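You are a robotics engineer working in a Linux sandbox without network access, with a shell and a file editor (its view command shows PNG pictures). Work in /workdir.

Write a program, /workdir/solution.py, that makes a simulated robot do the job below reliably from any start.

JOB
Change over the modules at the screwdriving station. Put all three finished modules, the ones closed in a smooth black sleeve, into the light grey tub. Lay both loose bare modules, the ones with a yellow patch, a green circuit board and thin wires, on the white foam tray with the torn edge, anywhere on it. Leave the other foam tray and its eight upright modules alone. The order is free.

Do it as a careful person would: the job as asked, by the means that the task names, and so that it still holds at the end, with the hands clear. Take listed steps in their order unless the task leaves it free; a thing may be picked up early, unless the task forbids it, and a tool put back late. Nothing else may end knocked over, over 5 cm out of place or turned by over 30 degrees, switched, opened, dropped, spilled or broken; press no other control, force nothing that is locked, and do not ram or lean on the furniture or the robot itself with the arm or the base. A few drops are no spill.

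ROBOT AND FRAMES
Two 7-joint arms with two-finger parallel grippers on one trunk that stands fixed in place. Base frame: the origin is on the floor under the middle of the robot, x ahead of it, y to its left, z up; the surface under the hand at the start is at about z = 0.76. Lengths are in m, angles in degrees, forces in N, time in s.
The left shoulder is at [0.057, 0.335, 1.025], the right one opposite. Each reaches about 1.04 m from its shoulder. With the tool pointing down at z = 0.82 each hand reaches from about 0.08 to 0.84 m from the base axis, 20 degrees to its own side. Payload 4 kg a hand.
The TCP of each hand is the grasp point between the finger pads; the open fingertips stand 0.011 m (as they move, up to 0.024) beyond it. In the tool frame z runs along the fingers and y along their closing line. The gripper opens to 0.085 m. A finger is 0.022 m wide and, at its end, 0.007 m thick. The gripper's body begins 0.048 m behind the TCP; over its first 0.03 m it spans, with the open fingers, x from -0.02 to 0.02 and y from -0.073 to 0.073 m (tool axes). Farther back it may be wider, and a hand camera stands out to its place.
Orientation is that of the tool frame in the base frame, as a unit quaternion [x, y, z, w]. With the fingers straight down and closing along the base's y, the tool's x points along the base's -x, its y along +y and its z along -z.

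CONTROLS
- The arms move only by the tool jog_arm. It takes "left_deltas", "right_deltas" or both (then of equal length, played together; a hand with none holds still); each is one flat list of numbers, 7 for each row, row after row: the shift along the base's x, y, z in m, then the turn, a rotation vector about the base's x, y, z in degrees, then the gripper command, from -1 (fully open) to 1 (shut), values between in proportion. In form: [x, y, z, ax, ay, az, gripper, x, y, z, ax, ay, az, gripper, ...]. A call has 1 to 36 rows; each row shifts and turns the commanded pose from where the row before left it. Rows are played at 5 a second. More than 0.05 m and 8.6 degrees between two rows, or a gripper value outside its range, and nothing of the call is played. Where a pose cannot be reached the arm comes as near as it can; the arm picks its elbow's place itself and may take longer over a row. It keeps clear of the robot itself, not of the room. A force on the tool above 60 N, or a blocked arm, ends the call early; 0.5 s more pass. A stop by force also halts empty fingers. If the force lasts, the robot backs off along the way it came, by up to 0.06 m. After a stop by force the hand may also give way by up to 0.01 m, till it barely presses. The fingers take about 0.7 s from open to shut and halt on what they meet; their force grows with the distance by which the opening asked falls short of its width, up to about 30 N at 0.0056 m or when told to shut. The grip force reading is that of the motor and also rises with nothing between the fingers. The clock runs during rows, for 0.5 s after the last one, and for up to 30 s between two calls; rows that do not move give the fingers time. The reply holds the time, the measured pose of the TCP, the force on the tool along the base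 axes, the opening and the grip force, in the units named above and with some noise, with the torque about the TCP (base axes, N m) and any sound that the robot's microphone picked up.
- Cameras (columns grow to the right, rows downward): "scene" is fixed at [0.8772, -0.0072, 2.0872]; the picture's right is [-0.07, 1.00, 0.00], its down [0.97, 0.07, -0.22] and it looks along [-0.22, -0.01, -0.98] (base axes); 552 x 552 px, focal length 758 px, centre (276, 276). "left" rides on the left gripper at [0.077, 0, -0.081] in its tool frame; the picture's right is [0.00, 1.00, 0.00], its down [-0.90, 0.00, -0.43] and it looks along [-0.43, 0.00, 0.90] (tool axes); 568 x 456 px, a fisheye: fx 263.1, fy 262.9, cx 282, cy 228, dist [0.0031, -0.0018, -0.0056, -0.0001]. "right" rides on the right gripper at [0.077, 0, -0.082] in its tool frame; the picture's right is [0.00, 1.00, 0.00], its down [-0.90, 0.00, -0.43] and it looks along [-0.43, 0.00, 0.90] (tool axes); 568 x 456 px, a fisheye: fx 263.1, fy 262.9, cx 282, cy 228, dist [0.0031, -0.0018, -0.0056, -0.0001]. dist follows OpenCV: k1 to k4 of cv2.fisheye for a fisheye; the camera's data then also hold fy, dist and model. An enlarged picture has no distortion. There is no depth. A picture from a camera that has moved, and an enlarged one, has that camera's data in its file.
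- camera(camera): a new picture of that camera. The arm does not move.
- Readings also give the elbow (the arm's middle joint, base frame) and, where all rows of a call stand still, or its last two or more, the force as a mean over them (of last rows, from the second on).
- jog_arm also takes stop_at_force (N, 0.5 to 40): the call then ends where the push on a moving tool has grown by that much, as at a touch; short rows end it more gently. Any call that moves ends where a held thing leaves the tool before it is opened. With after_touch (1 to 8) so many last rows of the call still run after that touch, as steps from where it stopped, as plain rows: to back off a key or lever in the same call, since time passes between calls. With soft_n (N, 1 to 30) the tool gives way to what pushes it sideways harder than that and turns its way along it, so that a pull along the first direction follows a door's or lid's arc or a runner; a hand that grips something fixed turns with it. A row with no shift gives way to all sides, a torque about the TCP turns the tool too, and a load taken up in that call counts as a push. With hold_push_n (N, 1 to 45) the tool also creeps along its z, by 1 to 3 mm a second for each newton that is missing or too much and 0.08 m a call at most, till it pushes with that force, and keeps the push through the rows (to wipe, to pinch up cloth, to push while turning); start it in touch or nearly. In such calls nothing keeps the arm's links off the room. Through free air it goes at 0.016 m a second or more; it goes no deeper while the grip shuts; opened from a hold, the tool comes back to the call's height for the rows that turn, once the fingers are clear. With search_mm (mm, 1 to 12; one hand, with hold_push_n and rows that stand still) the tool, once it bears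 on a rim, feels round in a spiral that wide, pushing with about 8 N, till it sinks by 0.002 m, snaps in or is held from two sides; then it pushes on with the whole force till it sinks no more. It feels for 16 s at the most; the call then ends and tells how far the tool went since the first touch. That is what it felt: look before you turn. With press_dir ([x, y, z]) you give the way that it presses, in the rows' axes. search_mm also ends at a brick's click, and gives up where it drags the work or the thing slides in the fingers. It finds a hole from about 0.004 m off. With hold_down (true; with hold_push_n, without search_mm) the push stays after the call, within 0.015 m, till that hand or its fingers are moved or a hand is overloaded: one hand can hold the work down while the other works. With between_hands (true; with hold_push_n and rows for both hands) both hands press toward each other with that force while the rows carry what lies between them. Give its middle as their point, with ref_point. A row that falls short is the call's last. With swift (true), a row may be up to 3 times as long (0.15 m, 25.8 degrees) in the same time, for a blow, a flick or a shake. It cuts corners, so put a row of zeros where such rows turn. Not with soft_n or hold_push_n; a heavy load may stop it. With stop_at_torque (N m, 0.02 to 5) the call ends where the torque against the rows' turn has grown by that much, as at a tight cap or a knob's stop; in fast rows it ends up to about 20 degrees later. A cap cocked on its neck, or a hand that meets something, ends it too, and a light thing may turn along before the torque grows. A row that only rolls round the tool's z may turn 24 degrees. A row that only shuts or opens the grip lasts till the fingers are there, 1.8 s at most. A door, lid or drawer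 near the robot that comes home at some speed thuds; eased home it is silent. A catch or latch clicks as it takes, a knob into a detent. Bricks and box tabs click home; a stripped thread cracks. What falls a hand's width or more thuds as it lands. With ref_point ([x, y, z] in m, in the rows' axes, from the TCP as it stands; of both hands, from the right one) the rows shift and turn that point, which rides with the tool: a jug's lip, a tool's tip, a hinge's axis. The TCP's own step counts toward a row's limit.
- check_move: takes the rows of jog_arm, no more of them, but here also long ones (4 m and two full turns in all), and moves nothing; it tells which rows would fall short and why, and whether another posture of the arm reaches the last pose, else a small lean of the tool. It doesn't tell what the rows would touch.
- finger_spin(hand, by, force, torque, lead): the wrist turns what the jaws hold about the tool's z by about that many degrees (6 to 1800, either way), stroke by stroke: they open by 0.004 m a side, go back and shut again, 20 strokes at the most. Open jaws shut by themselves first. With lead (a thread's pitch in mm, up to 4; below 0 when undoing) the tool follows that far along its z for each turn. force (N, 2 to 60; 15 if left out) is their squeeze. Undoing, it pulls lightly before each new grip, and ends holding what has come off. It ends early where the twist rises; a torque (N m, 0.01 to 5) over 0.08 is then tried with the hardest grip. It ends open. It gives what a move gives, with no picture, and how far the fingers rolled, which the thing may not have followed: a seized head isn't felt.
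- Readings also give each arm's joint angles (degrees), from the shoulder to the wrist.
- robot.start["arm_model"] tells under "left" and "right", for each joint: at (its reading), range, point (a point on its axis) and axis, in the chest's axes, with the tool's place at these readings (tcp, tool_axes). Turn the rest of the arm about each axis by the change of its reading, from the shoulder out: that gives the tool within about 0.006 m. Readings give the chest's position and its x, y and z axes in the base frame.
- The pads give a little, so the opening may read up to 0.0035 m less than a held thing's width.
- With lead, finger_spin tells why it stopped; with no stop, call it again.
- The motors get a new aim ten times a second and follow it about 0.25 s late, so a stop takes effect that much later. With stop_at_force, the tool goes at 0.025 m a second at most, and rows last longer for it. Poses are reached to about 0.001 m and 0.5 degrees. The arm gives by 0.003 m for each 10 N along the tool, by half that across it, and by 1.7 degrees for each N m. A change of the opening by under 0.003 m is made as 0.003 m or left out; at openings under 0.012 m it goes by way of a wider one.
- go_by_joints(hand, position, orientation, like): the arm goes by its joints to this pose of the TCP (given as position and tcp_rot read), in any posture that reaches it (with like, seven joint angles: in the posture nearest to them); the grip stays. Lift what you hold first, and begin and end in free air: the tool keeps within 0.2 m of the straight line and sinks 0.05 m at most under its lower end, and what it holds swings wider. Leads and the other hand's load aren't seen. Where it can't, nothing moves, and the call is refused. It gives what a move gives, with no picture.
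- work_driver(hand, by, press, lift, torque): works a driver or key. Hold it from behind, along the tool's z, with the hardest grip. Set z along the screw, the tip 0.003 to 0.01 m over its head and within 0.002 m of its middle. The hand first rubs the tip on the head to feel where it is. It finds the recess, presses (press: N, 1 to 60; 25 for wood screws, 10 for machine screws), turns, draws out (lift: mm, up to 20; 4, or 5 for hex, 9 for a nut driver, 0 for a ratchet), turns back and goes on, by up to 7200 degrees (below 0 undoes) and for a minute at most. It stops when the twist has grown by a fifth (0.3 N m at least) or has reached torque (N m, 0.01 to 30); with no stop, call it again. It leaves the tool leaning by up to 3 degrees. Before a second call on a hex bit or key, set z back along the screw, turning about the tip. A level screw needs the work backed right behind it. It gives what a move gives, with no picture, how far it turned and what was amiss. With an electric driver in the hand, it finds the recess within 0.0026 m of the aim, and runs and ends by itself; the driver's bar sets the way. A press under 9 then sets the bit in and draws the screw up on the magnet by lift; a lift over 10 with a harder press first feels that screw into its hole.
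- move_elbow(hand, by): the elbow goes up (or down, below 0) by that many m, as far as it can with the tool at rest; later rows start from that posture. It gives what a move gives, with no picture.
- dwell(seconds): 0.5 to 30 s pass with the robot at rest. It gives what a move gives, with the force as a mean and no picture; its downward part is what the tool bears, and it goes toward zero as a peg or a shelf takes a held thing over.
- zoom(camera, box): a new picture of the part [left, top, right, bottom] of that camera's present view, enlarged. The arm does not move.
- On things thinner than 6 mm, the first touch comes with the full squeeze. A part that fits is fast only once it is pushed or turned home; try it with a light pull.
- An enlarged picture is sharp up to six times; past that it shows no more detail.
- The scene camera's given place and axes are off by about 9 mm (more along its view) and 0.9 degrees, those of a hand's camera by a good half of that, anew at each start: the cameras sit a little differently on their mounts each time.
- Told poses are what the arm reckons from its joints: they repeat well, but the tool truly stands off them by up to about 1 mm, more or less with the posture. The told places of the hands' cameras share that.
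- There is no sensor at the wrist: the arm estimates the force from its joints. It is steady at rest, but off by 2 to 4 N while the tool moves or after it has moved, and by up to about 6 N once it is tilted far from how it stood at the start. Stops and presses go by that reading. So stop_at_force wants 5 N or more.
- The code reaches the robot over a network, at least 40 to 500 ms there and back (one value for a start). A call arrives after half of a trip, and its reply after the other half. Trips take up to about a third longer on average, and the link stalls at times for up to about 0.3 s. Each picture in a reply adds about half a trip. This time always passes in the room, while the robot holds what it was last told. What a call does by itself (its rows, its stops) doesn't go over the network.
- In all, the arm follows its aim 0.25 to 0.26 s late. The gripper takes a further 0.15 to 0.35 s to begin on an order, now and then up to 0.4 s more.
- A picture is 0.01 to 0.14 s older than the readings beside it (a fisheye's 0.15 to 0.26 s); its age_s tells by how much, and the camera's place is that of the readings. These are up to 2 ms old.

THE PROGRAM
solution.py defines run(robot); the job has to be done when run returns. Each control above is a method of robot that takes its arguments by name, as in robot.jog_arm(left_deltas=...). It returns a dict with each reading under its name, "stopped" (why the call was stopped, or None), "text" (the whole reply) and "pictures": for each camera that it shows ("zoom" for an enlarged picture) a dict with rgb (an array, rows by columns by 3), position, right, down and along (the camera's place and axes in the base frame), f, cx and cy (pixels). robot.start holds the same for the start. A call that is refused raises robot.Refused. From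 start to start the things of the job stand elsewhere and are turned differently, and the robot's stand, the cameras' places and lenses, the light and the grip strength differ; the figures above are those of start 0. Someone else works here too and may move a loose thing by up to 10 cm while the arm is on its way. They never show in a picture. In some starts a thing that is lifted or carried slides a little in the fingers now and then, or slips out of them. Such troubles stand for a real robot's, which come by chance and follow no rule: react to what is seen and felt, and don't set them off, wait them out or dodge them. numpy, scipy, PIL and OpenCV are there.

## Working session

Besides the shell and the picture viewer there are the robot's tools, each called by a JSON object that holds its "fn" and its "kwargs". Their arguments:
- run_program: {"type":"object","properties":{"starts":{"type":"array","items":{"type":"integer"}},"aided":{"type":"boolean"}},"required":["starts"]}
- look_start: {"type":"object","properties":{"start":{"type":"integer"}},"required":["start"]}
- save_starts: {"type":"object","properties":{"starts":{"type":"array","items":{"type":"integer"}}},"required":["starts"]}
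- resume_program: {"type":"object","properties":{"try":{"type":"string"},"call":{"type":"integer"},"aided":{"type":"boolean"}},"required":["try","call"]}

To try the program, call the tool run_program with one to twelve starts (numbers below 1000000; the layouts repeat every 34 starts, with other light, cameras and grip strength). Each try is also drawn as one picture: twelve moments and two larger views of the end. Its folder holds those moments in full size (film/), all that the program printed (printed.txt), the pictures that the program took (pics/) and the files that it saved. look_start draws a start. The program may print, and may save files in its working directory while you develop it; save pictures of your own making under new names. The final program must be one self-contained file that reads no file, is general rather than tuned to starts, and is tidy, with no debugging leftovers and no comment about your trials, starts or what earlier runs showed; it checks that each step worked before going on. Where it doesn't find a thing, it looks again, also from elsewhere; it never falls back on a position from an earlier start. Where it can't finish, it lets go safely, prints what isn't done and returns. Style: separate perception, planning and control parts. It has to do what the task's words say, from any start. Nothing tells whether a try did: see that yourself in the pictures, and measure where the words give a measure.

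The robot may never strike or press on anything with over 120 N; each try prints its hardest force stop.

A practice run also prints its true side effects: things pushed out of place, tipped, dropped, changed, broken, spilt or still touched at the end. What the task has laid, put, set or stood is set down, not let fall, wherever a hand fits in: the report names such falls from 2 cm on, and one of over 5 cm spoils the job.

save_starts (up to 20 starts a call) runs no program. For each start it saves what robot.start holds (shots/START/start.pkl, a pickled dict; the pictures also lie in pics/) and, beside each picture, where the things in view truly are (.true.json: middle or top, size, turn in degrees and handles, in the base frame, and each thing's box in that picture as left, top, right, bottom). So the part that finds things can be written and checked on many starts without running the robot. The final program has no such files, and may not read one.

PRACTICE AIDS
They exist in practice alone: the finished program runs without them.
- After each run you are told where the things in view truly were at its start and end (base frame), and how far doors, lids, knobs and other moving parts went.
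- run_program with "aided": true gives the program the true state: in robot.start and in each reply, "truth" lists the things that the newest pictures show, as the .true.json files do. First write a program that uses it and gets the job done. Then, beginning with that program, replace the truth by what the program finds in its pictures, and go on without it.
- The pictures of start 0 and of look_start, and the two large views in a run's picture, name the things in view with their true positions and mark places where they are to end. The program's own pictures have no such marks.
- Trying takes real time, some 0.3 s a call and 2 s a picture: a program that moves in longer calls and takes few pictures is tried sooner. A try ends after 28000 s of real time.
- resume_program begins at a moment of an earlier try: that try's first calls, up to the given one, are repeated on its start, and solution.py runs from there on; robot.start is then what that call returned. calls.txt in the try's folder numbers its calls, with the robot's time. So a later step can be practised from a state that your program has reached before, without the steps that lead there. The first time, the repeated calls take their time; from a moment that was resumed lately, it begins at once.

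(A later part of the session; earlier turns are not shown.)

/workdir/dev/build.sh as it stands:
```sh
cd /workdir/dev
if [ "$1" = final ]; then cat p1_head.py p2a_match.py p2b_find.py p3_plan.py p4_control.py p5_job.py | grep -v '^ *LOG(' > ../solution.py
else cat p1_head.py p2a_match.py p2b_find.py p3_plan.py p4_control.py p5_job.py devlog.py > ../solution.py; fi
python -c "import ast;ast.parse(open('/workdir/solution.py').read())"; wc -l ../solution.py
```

```bash
cd /workdir && cat dev/p3_plan.py dev/p4_control.py
```

```text
# ----------------------------------------------------------------------------------------------
# Planning
# ----------------------------------------------------------------------------------------------

LEANS = range(0, 47, 3)
RELEASE_PLAY = 0.004
SHUT_FINGERS = 0.024
CARRY_Z = BENCH_Z + TUB_HEIGHT + 0.011
# Places in the tub's frame (x, y, turn) at which three modules and the fingers all find room.
# The first module is then pushed against the end wall.
TUB_LAYOUT = ((0.027, 0.0, 90), (-0.019, -0.0222, 0), (-0.019, 0.0155, 0))
MAX_SETBACKS = 4
TRAY_LANES = (0.024, -0.029)


@dataclass(eq=False)
class Hold:
    """How a module sits in a hand; offset and turn are those of its frame from the TCP and the heading."""
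    hand: str
    kind: str
    lean: float
    width: float
    offset: np.ndarray
    yaw: float

    def hand_pose(self, module):
        heading = wrap(module.yaw - self.yaw)
        xy = module.xy - turn(self.offset[:2], heading)
        return HandPose(np.array([*xy, module.z - self.offset[2]]), heading, self.lean)

    def module_at(self, pose):
        xy = pose.xyz[:2] + turn(self.offset[:2], pose.heading)
        return Thing(self.kind, xy, wrap(pose.heading + self.yaw), pose.xyz[2] + self.offset[2])

    def as_seen(self, module, pose):
        """This hold, corrected by how far the module is seen to have slid along the pads."""
        ahead = turn(module.xy - pose.xyz[:2], -pose.heading)[0]
        return replace(self, offset=np.array([ahead, *self.offset[1:]]))


@dataclass(eq=False)
class Move:
    """One pick and set-down. `goal` names a way of listing spots, see `spots_for`."""
    module: Thing
    hold: Hold
    pick: HandPose
    opening: float
    goal: str
    spot: Thing
    cost: float


def possible_holds(hand, kind, lean):
    """Holds across the sides and, for a sleeved module, across the ends with the pad's corner beside the pin."""
    sin, cos = np.sin(np.radians(lean)), np.cos(np.radians(lean))

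    def hold(width, yaw, corner_ahead, corner_height):
        tip = fingertip(width)
        offset = np.array([tip * sin - 0.011 * cos - corner_ahead, 0.0, -tip * cos - 0.011 * sin - corner_height])
        return Hold(hand, kind, lean, width, offset, yaw)

    holds = [hold(MODULE_WIDTH, yaw, -0.011 + 0.008 * min(lean / 36, 1), 0.002) for yaw in (0, 180)]
    if kind == "sleeved" and lean >= 30:
        holds += [hold(SLEEVED_LENGTH, yaw, -0.0035, 0.0055) for yaw in (90, -90)]
    return holds


def box_edges(boxes, spacing):
    """Points along the edges of boxes."""
    points = []
    for box, axis in product(boxes, range(3)):
        low, high = box[axis]
        line = np.linspace(low, high, int(abs(high - low) / spacing) + 2)
        points += product(*[line if k == axis else box[k] for k in range(3)])
    return np.unique(np.array(points), axis=0)


def hand_points(lean, opening):
    """Points on the hand, from the TCP, for heading 0: dense low down, sparse higher up."""
    rotation, boxes = HandPose(np.zeros(3), 0, lean).rotation, gripper_boxes(opening)
    dense, sparse = rotation.apply(box_edges(boxes, 0.004)), rotation.apply(box_edges(boxes, 0.03))
    level = dense[:, 2].min() + 0.04
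    return np.vstack([dense[dense[:, 2] < level], sparse[sparse[:, 2] >= level]])


def module_points(kind):
    """Points on a module's outline at half its height."""
    low, high = BARE_SPAN if kind == "bare" else (-SLEEVED_LENGTH / 2, SLEEVED_LENGTH / 2)
    half = MODULE_HEIGHT / 2
    points = box_edges([((low, high), (-MODULE_WIDTH / 2, MODULE_WIDTH / 2), (half, half))], 0.006)
    return points if kind == "bare" else np.vstack([points, [(PIN_END, PIN_SIDE, half), (PIN_END, -PIN_SIDE, half)]])


def placed(points, frames):
    """Points (n, 3) put into each of the level frames (x, y, z, turn): an array (frames, n, 3)."""
    x, y, z, angle = np.array(frames, float).T[:, :, None]
    c, s = np.cos(np.radians(angle)), np.sin(np.radians(angle))
    px, py, pz = points.T
    return np.stack([x + c * px - s * py, y + s * px + c * py, z + pz], axis=-1)


def distance_from(thing, points):
    """Distance of points (..., 3) from a thing, taken as solid down to the bench; below 0 inside."""
    own, height = thing.to_own(points[..., :2]), points[..., 2] - thing.z
    if thing.kind == "tub":
        wall = np.maximum(outline_distance(own, TUB_OUTSIDE), -outline_distance(own, TUB_INSIDE))
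        return np.maximum(wall, height - TUB_HEIGHT)
    if thing.kind == "tray":
        return np.maximum(outline_distance(own, TRAY_OUTLINE) - 0.003, height - TRAY_HEIGHT)
    if thing.kind == "bare":
        outline = ((BARE_SPAN[1] - BARE_SPAN[0]) / 2, MODULE_WIDTH / 2, 0.002)
        return np.maximum(outline_distance(own - (np.mean(BARE_SPAN), 0), outline), height - MODULE_HEIGHT)
    radius = MODULE_HEIGHT / 2
    across = np.maximum(np.abs(own[..., 1]) - MODULE_WIDTH / 2 + radius, 0)
    body = np.maximum(np.abs(own[..., 0]) - SLEEVED_LENGTH / 2, np.hypot(across, np.maximum(height - radius, 0)) - radius)
    pins = np.hypot(np.abs(own[..., 1]) - PIN_SIDE, np.maximum(height - radius, 0)) - 0.001
    return np.minimum(body, np.maximum(pins, np.abs(own[..., 0] - PIN_END / 2) - PIN_END / 2))


def crowding(world, points, support, wanted_gap):
    """Cost of the nearness of each set of points (sets, n, 3) to other things; infinite where they clash."""
    cost = np.zeros(len(points))
    low, high = points[..., :2].min(axis=(0, 1)) - 0.1, points[..., :2].max(axis=(0, 1)) + 0.1
    things = world.modules + [world.tub] + ([world.tray] if support < BENCH_Z + TRAY_HEIGHT / 2 else [])
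    for thing in things:
        if np.all((low < thing.xy) & (thing.xy < high)):
            gap = distance_from(thing, points).min(axis=1)
            cost += np.where(gap < -0.0025, np.inf, 4 * np.maximum(1 - gap / wanted_gap, 0) ** 2)
    if world.clutter is not None:
        cost += 4 * np.clip(1 - world.clutter.distance(points).min(axis=1) / 0.015, 0, 3)
    return cost


def spots_for(goal, world):
    """Where a module may be laid: a list of (xy, turn modulo 180, height, cost, about its middle)."""
    tub, tray, floor = world.tub, world.tray, BENCH_Z + TUB_FLOOR
    if goal == "layout":
        free = free_tub_places(world)[:1]
        return [(tub.to_base((x + dx, y + dy)), tub.yaw + yaw + dyaw, floor, 60 * np.hypot(dx, dy) + abs(dyaw) / 20)
                for x, y, yaw in free for dyaw in (0, -3, 3)
                for dx, dy in product(np.arange(-7, 4.1, 1) / 1000 * np.sign(-x), np.arange(-3, 3.1, 1) / 1000)]
    if goal in ("tub floor", "tub pile"):
        z = floor if goal == "tub floor" else floor + MODULE_HEIGHT
        return [(tub.to_base((x, y)), tub.yaw + yaw, z, 0.0 if goal == "tub floor" else 30 * np.hypot(x, y))
                for x, y, yaw in product(np.arange(-33, 34, 3) / 1000, np.arange(-21, 22, 3.5) / 1000, range(0, 180, 15))]
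    if goal == "tray":
        return [(tray.to_base((x, lane + dy)), tray.yaw + yaw, BENCH_Z + TRAY_HEIGHT,
                 10 * abs(x) + 150 * abs(dy) + abs(yaw) / 15)
                for lane, dy, x, yaw in product(TRAY_LANES, (0, -0.005, 0.005), (0, -0.012, 0.012, -0.024, 0.024),
                                                (0, -15, 15, -30, 30))]
    middle = (tub.xy + tray.xy) / 2 - (0.21, 0)
    return [(middle + (x, y), yaw, BENCH_Z, 8 * np.hypot(x, y))
            for x, y, yaw in product(np.arange(-8, 5, 4) / 100, np.arange(-16, 17, 4) / 100, range(0, 180, 30))]


def match_layout(world):
    """The free places of the tub layout, and the modules in the tub that lie on none of its places."""
    tub = world.tub
    flip = 1 if np.sin(np.radians(tub.yaw)) > 0 else -1
    outcomes = []
    for mirror in (1, -1):
        free, strays = [], [module for module in world.modules if world.in_tub(module.xy)]
        for x, y, yaw in TUB_LAYOUT:
            place = (flip * mirror * x, flip * y, yaw)
            slack = (0.016, 0.022) if yaw else (0.014, 0.007)
            here = [module for module in strays if module.kind == "sleeved"
                    and np.all(np.abs(tub.to_own(module.xy) - place[:2]) < slack)
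                    and abs(wrap(module.yaw - tub.yaw - yaw, 180)) < 12]
            if here:
                strays.remove(here[0])
            else:
                free.append(place)
        outcomes.append((free, strays))
    return min(outcomes, key=lambda outcome: len(outcome[0]))


def free_tub_places(world):
    return match_layout(world)[0]


def wall_push(hold, spot, tub):
    """Start and end pose of shut fingers that push a module lying across the tub to the nearer end wall."""
    pose, along = hold.hand_pose(spot), tub.to_own(spot.xy)[0]
    direction = np.array([*turn((np.sign(along), 0), tub.yaw), 0])
    touch = pose.xyz - direction * (MODULE_WIDTH / 2 + SHUT_FINGERS / 2) + (0, 0, 0.002)
    stroke = TUB_INSIDE[0] - MODULE_WIDTH / 2 - abs(along)
    return replace(pose, xyz=touch - 0.005 * direction), replace(pose, xyz=touch + stroke * direction)


class Planner:
    """Chooses hand, hold and spot so that both ends of a move are in reach and clear of other things."""

    def __init__(self, start):
        self.shoulder = {}
        for hand in HANDS:
            model = start["arm_model"][hand]
            joints = np.array(model["point"]) @ np.array(start["chest axes"]) + start["chest position"]
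            self.shoulder[hand] = joints[1]
        self.stretch = np.linalg.norm(joints[3] - joints[1]) + np.linalg.norm(joints[5] - joints[3])
        self.wrist_to_tcp = np.linalg.norm(np.array(model["tcp"]) - model["point"][5])
        self.setbacks, self.failed_picks = Counter(), []

    def strain(self, hand, frames, lean):
        """Cost of reaching TCP frames (x, y, z, heading), also raised to carrying height; infinite out of reach."""
        frames = np.array(frames, float)
        behind = self.wrist_to_tcp * np.array([[-np.sin(np.radians(lean)), 0, np.cos(np.radians(lean))]])
        wrist = placed(behind, frames)[:, 0] - self.shoulder[hand]
        near = np.linalg.norm(wrist, axis=1)
        spare = self.stretch - np.maximum(near, np.linalg.norm(wrist + (0, 0, 0.06), axis=1))
        outward = np.degrees(np.arctan2(wrist[:, 1], wrist[:, 0]))
        twist = np.abs(wrap(frames[:, 3] - outward))
        cost = 2 * np.maximum(1 - spare / 0.04, 0) ** 2 + (twist / 90) ** 2
        return np.where((spare < 0.007) | (near < 0.33) | (twist > 115), np.inf, cost)

    def best_spot(self, hold, goal, world):
        """The cheapest spot for a held module and its cost, or (None, inf)."""
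        middle = np.mean(BARE_SPAN) if hold.kind == "bare" else 0.0
        spots, costs = [], []
        for (xy, yaw, z, cost), flip in product(spots_for(goal, world), (0, 180)):
            spots.append(Thing(hold.kind, xy - turn((middle, 0), yaw + flip), wrap(yaw + flip), z))
            costs.append(cost)
        if not spots:
            return None, np.inf
        frames = np.array([(*pose.xyz, pose.heading) for pose in map(hold.hand_pose, spots)])
        costs = np.array(costs) + self.strain(hold.hand, frames, hold.lean)
        usable = np.flatnonzero(np.isfinite(costs))
        if len(usable):
            body = placed(module_points(hold.kind), [(*spots[k].xy, spots[k].z, spots[k].yaw) for k in usable])
            gap = {"tray": 0.008, "bench": 0.03}.get(goal, 0.003)
            costs[usable] += crowding(world, body, spots[0].z, gap)
            usable = np.flatnonzero(np.isfinite(costs))
        if not len(usable):
            return None, np.inf
        fingers = placed(hand_points(hold.lean, hold.width + 0.001), frames[usable])
        costs[usable] += crowding(world, fingers, spots[0].z, min(gap, 0.01))
        best = int(np.argmin(costs))
        return (spots[best], costs[best]) if np.isfinite(costs[best]) else (None, np.inf)

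    def best_pick(self, module, hold, others):
        """The cheapest (cost, pose, opening) for taking a module; closing fingers make up for a skewed approach."""
        skews = (0, -12, 12, -24, 24) if hold.width == MODULE_WIDTH else (0,)
        poses = [hold.hand_pose(replace(module, yaw=module.yaw + skew)) for skew in skews]
        frames = np.array([(*pose.xyz, pose.heading) for pose in poses])
        strain = self.strain(hold.hand, frames, hold.lean) + np.abs(skews) / 6
        for failed in self.failed_picks:
            strain += 3 * (np.linalg.norm(frames[:, :3] - failed.xyz, axis=1) < 0.02) * (
                np.abs(wrap(frames[:, 3] - failed.heading)) < 30)
        options = [(np.inf, None, None)]
        for play, penalty in ((0.024, 0.0), (0.012, 0.7), (0.004, 2.0)) if np.isfinite(strain).any() else ():
            fingers = placed(hand_points(hold.lean, hold.width + play), frames)
            costs = strain + penalty + crowding(others, fingers, module.z, 0.005)
            options += [(cost, pose, hold.width + play) for cost, pose, skew in zip(costs, poses, skews)
                        if abs(skew) <= 1000 * play]
        return min(options, key=lambda option: option[0])

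    def plan(self, modules, goal, world, hands=HANDS):
        """The cheapest move of one of the modules to the goal, or None."""
        if self.setbacks[goal] >= MAX_SETBACKS:
            return None
        picks = []
        for module, hand, lean in product(modules, hands, LEANS):
            for hold in possible_holds(hand, module.kind, lean):
                cost, pose, opening = self.best_pick(module, hold, world.without(module))
                cost += abs(lean - 24) / 40 + (0 if hold.width == MODULE_WIDTH else 1)
                if np.isfinite(cost):
                    picks.append(Move(module, hold, pose, opening, goal, None, cost))
        best = None
        for move in sorted(picks, key=lambda move: move.cost):
            if best is not None and move.cost >= best.cost:
                break
            spot, cost = self.best_spot(move.hold, goal, world.without(move.module))
            if spot is not None and (best is None or move.cost + cost < best.cost):
                best = replace(move, spot=spot, cost=move.cost + cost)
        return best

    def plan_via_bench(self, modules, goal, world):
        """A move to the bench from where a second one, with another hold, reaches the goal; or None."""
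        for module in modules:
            move = self.plan([module], "bench", world)
            if move is not None:
                after = replace(world, modules=world.without(module).modules + [move.spot])
                if self.plan([move.spot], goal, after) is not None:
                    return move
        return None

    def candidates(self, world):
        """Moves (or None) in their order of preference; the sleeved modules come first, as they clear the tray."""
        sleeved, bare = ([module for module in world.of_kind(kind) if not world.is_home(module)] for kind in WANTED)
        strays = match_layout(world)[1]
        yield self.plan([module for module in strays if module.kind == "bare"], "bench", world)
        if sleeved:
            strays = [module for module in strays if module.kind == "sleeved"]
            if strays and len(sleeved) == 1:
                yield self.plan(sleeved, "tub floor", world)
            for modules in (strays, sleeved):
                yield self.plan(modules, "layout", world)
                yield self.plan_via_bench(modules, "layout", world)
            for goal in ("tub floor", "tub pile"):
                yield self.plan(sleeved, goal, world)
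                yield self.plan_via_bench(sleeved, goal, world)
        yield self.plan(bare, "tray", world)
        yield self.plan_via_bench(bare, "tray", world)

    def next_move(self, world):
        if world.tub is None or world.tray is None:
            return None
        return next((move for move in self.candidates(world) if move is not None), None)

    def take_note(self, move, progress):
        """Counts moves in a row that brought no module home, so that other ways get their turn."""
        if progress:
            self.setbacks.clear()
        else:
            self.setbacks[move.goal] += 1


# ----------------------------------------------------------------------------------------------
# Control
# ----------------------------------------------------------------------------------------------

PARKED = {"left": HandPose(np.array([0.36, 0.42, 1.0]), -10, 10),
          "right": HandPose(np.array([0.36, -0.42, 1.0]), 10, 10)}
TRAVEL_Z = BENCH_Z + 0.15
ROWS_PER_CALL = 36
TOUCH_FORCE = 5.0


class Arms:
    """Moves the hands along straight lines and works the grippers."""

    def __init__(self, robot):
        self.robot, self.readings = robot, robot.start
        self.grip = dict.fromkeys(HANDS, -1.0)

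    def frame(self, hand):
        return np.array(self.readings[hand + "_position"]), Rotation.from_quat(self.readings[hand + "_tcp_rot"])

    def pose(self, hand):
        xyz, rotation = self.frame(hand)
        _, closing, along = rotation.as_matrix().T
        heading = np.degrees(np.arctan2(closing[0], -closing[1]))
        return HandPose(xyz, heading, np.degrees(np.arctan2(turn(along[:2], -heading)[0], -along[2])))

    def opening(self, hand):
        return self.readings[hand + "_grip_width"]

    def rows(self, hand, poses, step, start=None):
        """Rows through the poses, easing in and out of each leg."""
        (xyz, rotation), here, rows = self.frame(hand), start or self.pose(hand), []
        for there in poses:
            angle = np.hypot(there.heading - here.heading, there.lean - here.lean)
            count = int(1.5 * max(np.linalg.norm(there.xyz - here.xyz) / step, angle / 8)) + 1
            for k in range(1, count + 1):
                t = (k / count) ** 2 * (3 - 2 * k / count)
                pose = HandPose(here.xyz + t * (there.xyz - here.xyz), here.heading + t * (there.heading - here.heading),
                                here.lean + t * (there.lean - here.lean))
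                rows.append([*(pose.xyz - xyz), *(pose.rotation * rotation.inv()).as_rotvec(degrees=True), self.grip[hand]])
                xyz, rotation = pose.xyz, pose.rotation
            here = there
        return rows

    def play(self, hand, rows, **options):
        """Plays rows; False if the robot stopped them early."""
        for first in range(0, len(rows), ROWS_PER_CALL):
            deltas = [float(value) for row in rows[first:first + ROWS_PER_CALL] for value in row]
            self.readings = self.robot.jog_arm(**{hand + "_deltas": deltas}, **options)
            if self.readings["stopped"]:
                return False
        return True

    def is_at(self, hand, pose, tolerance):
        xyz, rotation = self.frame(hand)
        angle = np.degrees((pose.rotation * rotation.inv()).magnitude())
        return np.linalg.norm(xyz - pose.xyz) < tolerance and angle < 600 * tolerance

    def move(self, hand, *poses, step=0.045):
        """Goes through the poses and comes to rest; True if the last one was reached."""
        rest = [[0] * 6 + [self.grip[hand]]]
        return self.play(hand, self.rows(hand, poses, step) + rest) and self.is_at(hand, poses[-1], 0.005)

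    def travel(self, hand, pose):
        """Takes an empty hand to a pose, above everything on the bench."""
        here = self.pose(hand)
        level = max(TRAVEL_Z, pose.xyz[2])
        over = replace(pose, xyz=np.array([*pose.xyz[:2], level]))
        way = [here.shifted(ahead=-0.03, up=TRAVEL_Z - here.xyz[2])] if here.xyz[2] < TRAVEL_Z - 0.01 else []
        over = over.shifted(ahead=-0.03) if level > pose.xyz[2] else over
        if self.move(hand, *way, over, pose):
            return True
        return self.regroup(hand, over) and self.move(hand, pose)

    def regroup(self, hand, pose):
        """Lets the arm find another posture, high over the bench, where its joints hindered a straight move."""
        self.move(hand, self.pose(hand).shifted(ahead=-0.05, up=0.08))
        high = pose.shifted(ahead=-0.05, up=max(1.0 - pose.xyz[2], 0))
        try:
            self.readings = self.robot.go_by_joints(hand=hand, position=high.xyz.tolist(),
                                                    orientation=high.rotation.as_quat().tolist())
        except self.robot.Refused:
            return False
        return self.move(hand, pose)

    def align(self, hand, pose):
        """Takes out what error is left after a move."""
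        for _ in range(2):
            if not self.is_at(hand, pose, 0.0006):
                self.move(hand, pose)

    def lower(self, hand, z, creep=0.0):
        """Sinks straight down to height z, the last `creep` slowly, until it touches; returns the height reached."""
        drop = self.frame(hand)[0][2] - z
        creep = min(creep, drop)
        steps = []
        for length, step in ((drop - creep, 0.005), (creep, 0.001)):
            count = int(np.ceil(length / step))
            steps += [length / max(count, 1)] * count
        self.play(hand, [[0, 0, -step, 0, 0, 0, self.grip[hand]] for step in steps], stop_at_force=TOUCH_FORCE)
        return self.frame(hand)[0][2]

    def rise(self, hand, z):
        here = self.pose(hand)
        self.move(hand, here.shifted(up=z - here.xyz[2]), step=0.012)

    def set_opening(self, hand, opening, now=True):
        """Asks for an opening; unless `now`, the fingers follow during the next move."""
        self.grip[hand] = float(np.clip(1 - 2 * opening / MAX_OPENING, -1, 1))
        if now:
            self.play(hand, [[0] * 6 + [self.grip[hand]]] * 2)

    def unfold(self):
        """Parks both hands, turned the way that unwinds their wrists until the cameras are outward."""
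        for hand in HANDS:
            model, here, parked = self.robot.start["arm_model"][hand], self.pose(hand), PARKED[hand]
            unwinding = -model["at"][6] * np.sign(model["axis"][6][2])
            start = replace(here, heading=parked.heading - unwinding - wrap(parked.heading - here.heading - unwinding))
            self.play(hand, self.rows(hand, [parked], 0.045, start))
            if not self.is_at(hand, parked, 0.01):
                self.regroup(hand, parked)

    def park(self, hand):
        if not self.is_at(hand, PARKED[hand], 0.02):
            self.travel(hand, PARKED[hand])
```

```bash
cd /workdir && cat dev/p5_job.py
```

```text
# ----------------------------------------------------------------------------------------------
# The job
# ----------------------------------------------------------------------------------------------

MAX_MOVES = 24
# Where a hand hovers to look over the bench, and how far ahead of it the square that it looks at lies.
LOOKOUTS = ((0.62, 0.0), (0.62, 0.14), (0.62, -0.14), (0.40, 0.17), (0.40, -0.17))
LOOKOUT_Z, LOOKOUT_LEAN, LOOKOUT_AHEAD = BENCH_Z + 0.2, 30, 0.13


class Job:
    """Looks, plans one move, carries it out and looks again, until every module is where it belongs."""

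    def __init__(self, robot):
        self.arms, self.planner = Arms(robot), Planner(robot.start)
        self.eyes = Eyes(robot, self.arms)
        self.world = World()

    def go_to_lookout(self, hand, xy):
        self.arms.set_opening(hand, MAX_OPENING, now=False)
        return self.arms.travel(hand, HandPose(np.array([*xy, LOOKOUT_Z]), 0, LOOKOUT_LEAN))

    def calibrate(self):
        """Finds out how the cameras truly sit."""
        for hand in HANDS:
            if any(self.go_to_lookout(hand, xy) and self.eyes.calibrate_hand(hand) for xy in LOOKOUTS[:3]):
                self.world = find_station(self.eyes.hand_view(hand), self.world, WORK_CENTRE, WORK_HALF)
                LOG('station', self.world.tub, self.world.tray)
            self.arms.park(hand)
        self.eyes.calibrate_scene(self.world)

    def survey(self):
        for hand in HANDS:
            self.arms.park(hand)
        self.world = self.eyes.survey(self.world)
        LOG('survey', self.world.modules, self.world.tub, self.world.tray)

    def sees_everything(self):
        return self.world.tub and self.world.tray and len(self.world.modules) == sum(WANTED.values())

    def search(self):
        """Looks over the bench with the hands' cameras for what the scene camera does not show."""
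        for xy in LOOKOUTS:
            if self.sees_everything():
                break
            hand = "left" if xy[1] > 0 else "right"
            if self.go_to_lookout(hand, xy):
                self.world, _ = self.eyes.look(hand, self.world, np.add(xy, (LOOKOUT_AHEAD, 0)), 0.2)
                LOG('search', self.world.modules, self.world.tub, self.world.tray)
            self.arms.park(hand)

    def holding(self, hand):
        return self.arms.grip[hand] > 0.9 and self.arms.opening(hand) > 0.012

    def approach(self, move):
        """Brings the open hand over the module and plans afresh from what its camera shows; None if it is not there."""
        hand = move.hold.hand
        for _ in range(4):
            self.arms.set_opening(hand, max(move.opening, 0.06), now=False)
            over = move.pick.shifted(ahead=-0.012, up=CARRY_Z - move.module.z)
            near = np.linalg.norm(self.arms.pose(hand).xyz - over.xyz) < 0.12
            if not (self.arms.move(hand, over) if near else self.arms.travel(hand, over)):
                return None
            self.world, _ = self.eyes.look(hand, self.world, move.module.xy)
            module = min(self.world.of_kind(move.module.kind), default=move.module,
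                         key=lambda other: np.linalg.norm(other.xy - move.module.xy))
            if module is move.module or np.linalg.norm(module.xy - move.module.xy) > 0.035:
                return None
            fresh = self.planner.plan([module], move.goal, self.world, [hand])
            if fresh is None:
                return None
            settled = (np.linalg.norm(fresh.pick.xyz - move.pick.xyz) < 0.015
                       and abs(wrap(fresh.pick.heading - move.pick.heading)) < 20)
            move = fresh
            if settled:
                return move
        return None

    def pick(self, move):
        """Takes the module and lifts it to carrying height; True if the hand holds it as planned."""
        hand, hold, arms = move.hold.hand, move.hold, self.arms
        over = move.pick.shifted(up=CARRY_Z - move.module.z)
        arms.set_opening(hand, move.opening, now=False)
        if not arms.move(hand, over):
            return False
        arms.align(hand, over)
        if arms.lower(hand, move.pick.xyz[2]) < move.pick.xyz[2] + 0.0025:
            arms.set_opening(hand, 0.0)
            LOG('grip', arms.opening(hand), hold.width)
            if abs(arms.opening(hand) - hold.width) < 0.003:
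                arms.move(hand, over, step=0.015)
                return self.holding(hand)
            arms.set_opening(hand, move.opening)
        LOG('PICK FAILED', arms.frame(hand)[0][2] - move.pick.xyz[2])
        self.planner.failed_picks.append(move.pick)
        arms.move(hand, over, step=0.015)
        return False

    def carry(self, hold, pose):
        """Takes the held module, low over the bench, to above a pose; False if it was lost on the way."""
        over = replace(pose, xyz=np.array([*pose.xyz[:2], CARRY_Z - hold.offset[2]]))
        return self.arms.move(hold.hand, over, step=0.03) and self.holding(hold.hand)

    def set_down(self, hold, spot, leeway):
        """Lowers the module until it touches and lets go, unless it touches more than `leeway` too early."""
        hand, arms, pose = hold.hand, self.arms, hold.hand_pose(spot)
        over = pose.shifted(up=CARRY_Z - spot.z)
        arms.align(hand, over)
        touched = arms.lower(hand, pose.xyz[2] - 0.004, creep=0.009)
        LOG('touch', touched - pose.xyz[2], arms.readings['stopped'] is not None)
        down = self.holding(hand) and touched - pose.xyz[2] < leeway
        if down:
            arms.set_opening(hand, max(arms.opening(hand), hold.width) + RELEASE_PLAY)
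        arms.rise(hand, over.xyz[2])
        return down

    def make_room(self, hold, spot):
        """Pushes the first module in the tub against the end wall, to leave room for the fingers beside it."""
        hand, arms, level = hold.hand, self.arms, self.arms.frame(hold.hand)[0][2]
        start, end = wall_push(hold, spot, self.world.tub)
        arms.set_opening(hand, 0.0, now=False)
        if arms.move(hand, start.shifted(up=level - start.xyz[2]), step=0.01):
            if arms.lower(hand, start.xyz[2]) < start.xyz[2] + 0.0025:
                arms.move(hand, end, end.toward(start, 0.003), step=0.004)
            arms.rise(hand, level)

    def place(self, move):
        """Lays the held module at the move's goal or, failing that, on the bench."""
        hold, hand = move.hold, move.hold.hand
        self.world = self.world.without(move.module)
        for goal, leeway in ((move.goal, 0.005), (move.goal, 0.008), ("bench", 0.015), ("bench", np.inf)):
            spot = self.planner.best_spot(hold, goal, self.world)[0]
            if spot is not None and self.carry(hold, hold.hand_pose(spot).shifted(ahead=-0.06)):
                pose = self.arms.pose(hand)
                self.world, seen = self.eyes.look(hand, self.world, spot.xy, held=hold.module_at(pose))
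                hold = hold if seen is None else hold.as_seen(seen, pose)
                spot, cost = self.planner.best_spot(hold, goal, self.world)
                LOG('spot', goal, spot, cost, 'slid', hold.offset[0] - move.hold.offset[0])
                if spot is not None and self.carry(hold, hold.hand_pose(spot)) and self.set_down(hold, spot, leeway):
                    if goal == "layout" and hold.width == MODULE_WIDTH and len(free_tub_places(self.world)) == 3:
                        self.make_room(hold, spot)
                    return
            if not self.holding(hand):
                print(f"The {hold.kind} module slipped out of the {hand} hand; looking for it.")
                return

    def let_go(self):
        """Sets down whatever a hand still holds, where it is."""
        for hand in filter(self.holding, HANDS):
            level = self.arms.frame(hand)[0][2]
            self.arms.lower(hand, BENCH_Z + 0.01)
            self.arms.set_opening(hand, self.arms.opening(hand) + RELEASE_PLAY)
            self.arms.rise(hand, level)

    def at_home(self):
        return Counter(module.kind for module in self.world.modules if self.world.is_home(module))

    def shortfall(self):
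        """What is not done, in words."""
        homes = {"sleeved": "in the tub", "bare": "on the tray"}
        return [f"{count} {kind} module(s) not seen {homes[kind]}"
                for kind, count in (Counter(WANTED) - self.at_home()).items()]

    def next_move(self):
        """The next move, after a search if need be; None when nothing is left that can be done."""
        move = self.planner.next_move(self.world)
        if move is None and not self.sees_everything():
            self.search()
            move = self.planner.next_move(self.world)
        return move

    def work(self):
        self.arms.unfold()
        self.calibrate()
        self.survey()
        for _ in range(MAX_MOVES):
            move = self.next_move()
            if move is None:
                break
            LOG('move', move.module, move.hold.hand, 'lean', move.hold.lean, 'heading', round(move.pick.heading), move.goal, round(move.cost, 1), 't', self.arms.readings['time_s'])
            before, refined = self.at_home(), self.approach(move)
            if refined is not None and self.pick(refined):
                self.place(refined)
            self.let_go()
            self.survey()
            self.planner.take_note(move, progress=bool(self.at_home() - before))


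def run(robot):
    job = Job(robot)
    try:
        job.work()
    except robot.Refused as refusal:
        print(f"The robot refused a call: {refusal}")
        job.let_go()
    missing = job.shortfall()
    print("Not done: " + "; ".join(missing) if missing else "Done: three modules in the tub, two on the tray.")
```

```bash
cd /workdir && bash dev/build.sh
```

```text
1210 ../solution.py
```

{"fn": "run_program", "kwargs": {"starts": [0,1], "aided": true}}

```text
start 0: the program ran to its end; ended at 345 s after 124 calls; force stops 0; side effects: none; picture: runs/007_start0/film.png
truly, at the start (base frame, m): finished module middle [0.859, -0.157, 0.783], turned -87.0 degrees; pass tub middle [0.816, 0.102, 0.777], turned -87.0 degrees; finished module middle [0.921, -0.11, 0.783], turned -87.0 degrees; sleeved module middle [0.638, -0.035, 0.769], turned 132.0 degrees; electronics module middle [0.629, 0.18, 0.769], turned 104.0 degrees; torn foam tray top [0.871, -0.122, 0.774], turned -91.0 degrees; electronics module middle [0.549, 0.035, 0.769], turned -154.0 degrees; screwdriver direction switch middle [0.64, -0.394, 0.8], slid to -0.004 (shut -0.004, open 0.004); screwdriver trigger middle [0.688, -0.356, 0.803], turned to -0.0 degrees (shut 0.0, open 3.0); clear screw tube middle [0.749, -0.348, 0.823]; auto-feed screwdriver middle [0.726, -0.303, 0.782], turned -137.0 degrees; separator door middle [0.863, -0.323, 0.974], turned to 0.0 degrees (shut 0.0, open 110.0); feeder power switch middle [0.835, -0.463, 1.075], turned to 24.0 degrees (shut -24.0, open 24.0)
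truly, at the end (base frame, m): finished module middle [0.799, 0.08, 0.773], turned -84.0 degrees; pass tub middle [0.815, 0.103, 0.777], turned -88.0 degrees; finished module middle [0.837, 0.082, 0.773], turned -88.0 degrees; sleeved module middle [0.813, 0.142, 0.773], turned 180.0 degrees; electronics module middle [0.855, -0.158, 0.783], turned 0.0 degrees; torn foam tray top [0.872, -0.122, 0.774], turned -91.0 degrees; electronics module middle [0.847, -0.102, 0.783], turned -180.0 degrees; screwdriver direction switch middle [0.64, -0.394, 0.8], slid to -0.004 (shut -0.004, open 0.004); screwdriver trigger middle [0.688, -0.356, 0.803], turned to -0.0 degrees (shut 0.0, open 3.0); auto-feed screwdriver middle [0.726, -0.303, 0.782], turned -137.0 degrees; clear screw tube middle [0.749, -0.348, 0.823]
truly, parts that move: screwdriver direction switch slides from -4 (shut) to 4 (open) mm: -4 at the start, -4 to -4 on the way, -4 at the end; screwdriver trigger turns from 0 (shut) to 3 (open) degrees: -0 at the start, -0 to -0 on the way, -0 at the end; separator door turns from 0 (shut) to 110 (open) degrees: 0 at the start, 0 to 0 on the way, 0 at the end; feeder power switch turns from -24 (shut) to 24 (open) degrees: 24 at the start, 24 to 24 on the way, 24 at the end; manual feed button slides from 0 (shut) to 2 (open) mm: -0 at the start, -0 to -0 on the way, -0 at the end; change bit button slides from 0 (shut) to 2 (open) mm: -0 at the start, -0 to -0 on the way, -0 at the end
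Done: three modules in the tub, two on the tray.
cpu 145

start 1: the program ran to its end; ended at 389 s after 123 calls; force stops 0; side effects: none; picture: runs/007_start1/film.png
truly, at the start (base frame, m): finished module middle [0.773, -0.255, 0.783], turned -95.0 degrees; pass tub middle [0.765, 0.008, 0.777], turned -95.0 degrees; finished module middle [0.841, -0.216, 0.783], turned -95.0 degrees; sleeved module middle [0.645, -0.098, 0.769], turned -48.0 degrees; electronics module middle [0.465, 0.044, 0.769], turned 102.0 degrees; torn foam tray top [0.79, -0.222, 0.774], turned -98.0 degrees; electronics module middle [0.539, -0.057, 0.769], turned -1.0 degrees; screwdriver direction switch middle [0.525, -0.461, 0.8], slid to -0.004 (shut -0.004, open 0.004); screwdriver trigger middle [0.577, -0.429, 0.803], turned to -0.0 degrees (shut 0.0, open 3.0); clear screw tube middle [0.638, -0.43, 0.823]; auto-feed screwdriver middle [0.622, -0.382, 0.782], turned -145.0 degrees; separator door middle [0.755, -0.421, 0.974], turned to 0.0 degrees (shut 0.0, open 110.0); vibration dial middle [0.741, -0.487, 1.068], turned to -0.0 degrees (shut -110.0, open 110.0); counter reset button middle [0.778, -0.548, 1.062], slid to -0.0 (shut 0.0, open 0.002); screwdriver hose bundle middle [0.644, -0.547, 0.767]; tape strip middle [0.703, -0.06, 0.76], turned -95.0 degrees
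truly, at the end (base frame, m): finished module middle [0.742, -0.011, 0.773], turned -95.0 degrees; pass tub middle [0.765, 0.01, 0.777], turned -96.0 degrees; finished module middle [0.782, -0.015, 0.773], turned -96.0 degrees; sleeved module middle [0.773, 0.046, 0.773], turned -8.0 degrees; electronics module middle [0.757, -0.25, 0.783], turned -8.0 degrees; torn foam tray top [0.79, -0.222, 0.774], turned -98.0 degrees; electronics module middle [0.79, -0.201, 0.783], turned -9.0 degrees; screwdriver direction switch middle [0.525, -0.461, 0.8], slid to -0.004 (shut -0.004, open 0.004); screwdriver trigger middle [0.577, -0.429, 0.803], turned to -0.0 degrees (shut 0.0, open 3.0); clear screw tube middle [0.638, -0.43, 0.823]; auto-feed screwdriver middle [0.622, -0.382, 0.782], turned -145.0 degrees; screwdriver hose bundle middle [0.644, -0.547, 0.767]; separator door middle [0.755, -0.421, 0.974], turned to 0.0 degrees (shut 0.0, open 110.0)
truly, parts that move: screwdriver direction switch slides from -4 (shut) to 4 (open) mm: -4 at the start, -4 to -4 on the way, -4 at the end; screwdriver trigger turns from 0 (shut) to 3 (open) degrees: -0 at the start, -0 to -0 on the way, -0 at the end; separator door turns from 0 (shut) to 110 (open) degrees: 0 at the start, 0 to 0 on the way, 0 at the end; vibration dial turns from -110 (shut) to 110 (open) degrees: -0 at the start, -0 to -0 on the way, -0 at the end; counter reset button slides from 0 (shut) to 2 (open) mm: -0 at the start, -0 to -0 on the way, -0 at the end; manual feed button slides from 0 (shut) to 2 (open) mm: -0 at the start, -0 to -0 on the way, -0 at the end; change bit button slides from 0 (shut) to 2 (open) mm: -0 at the start, -0 to -0 on the way, -0 at the end
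Done: three modules in the tub, two on the tray.
cpu 161
```

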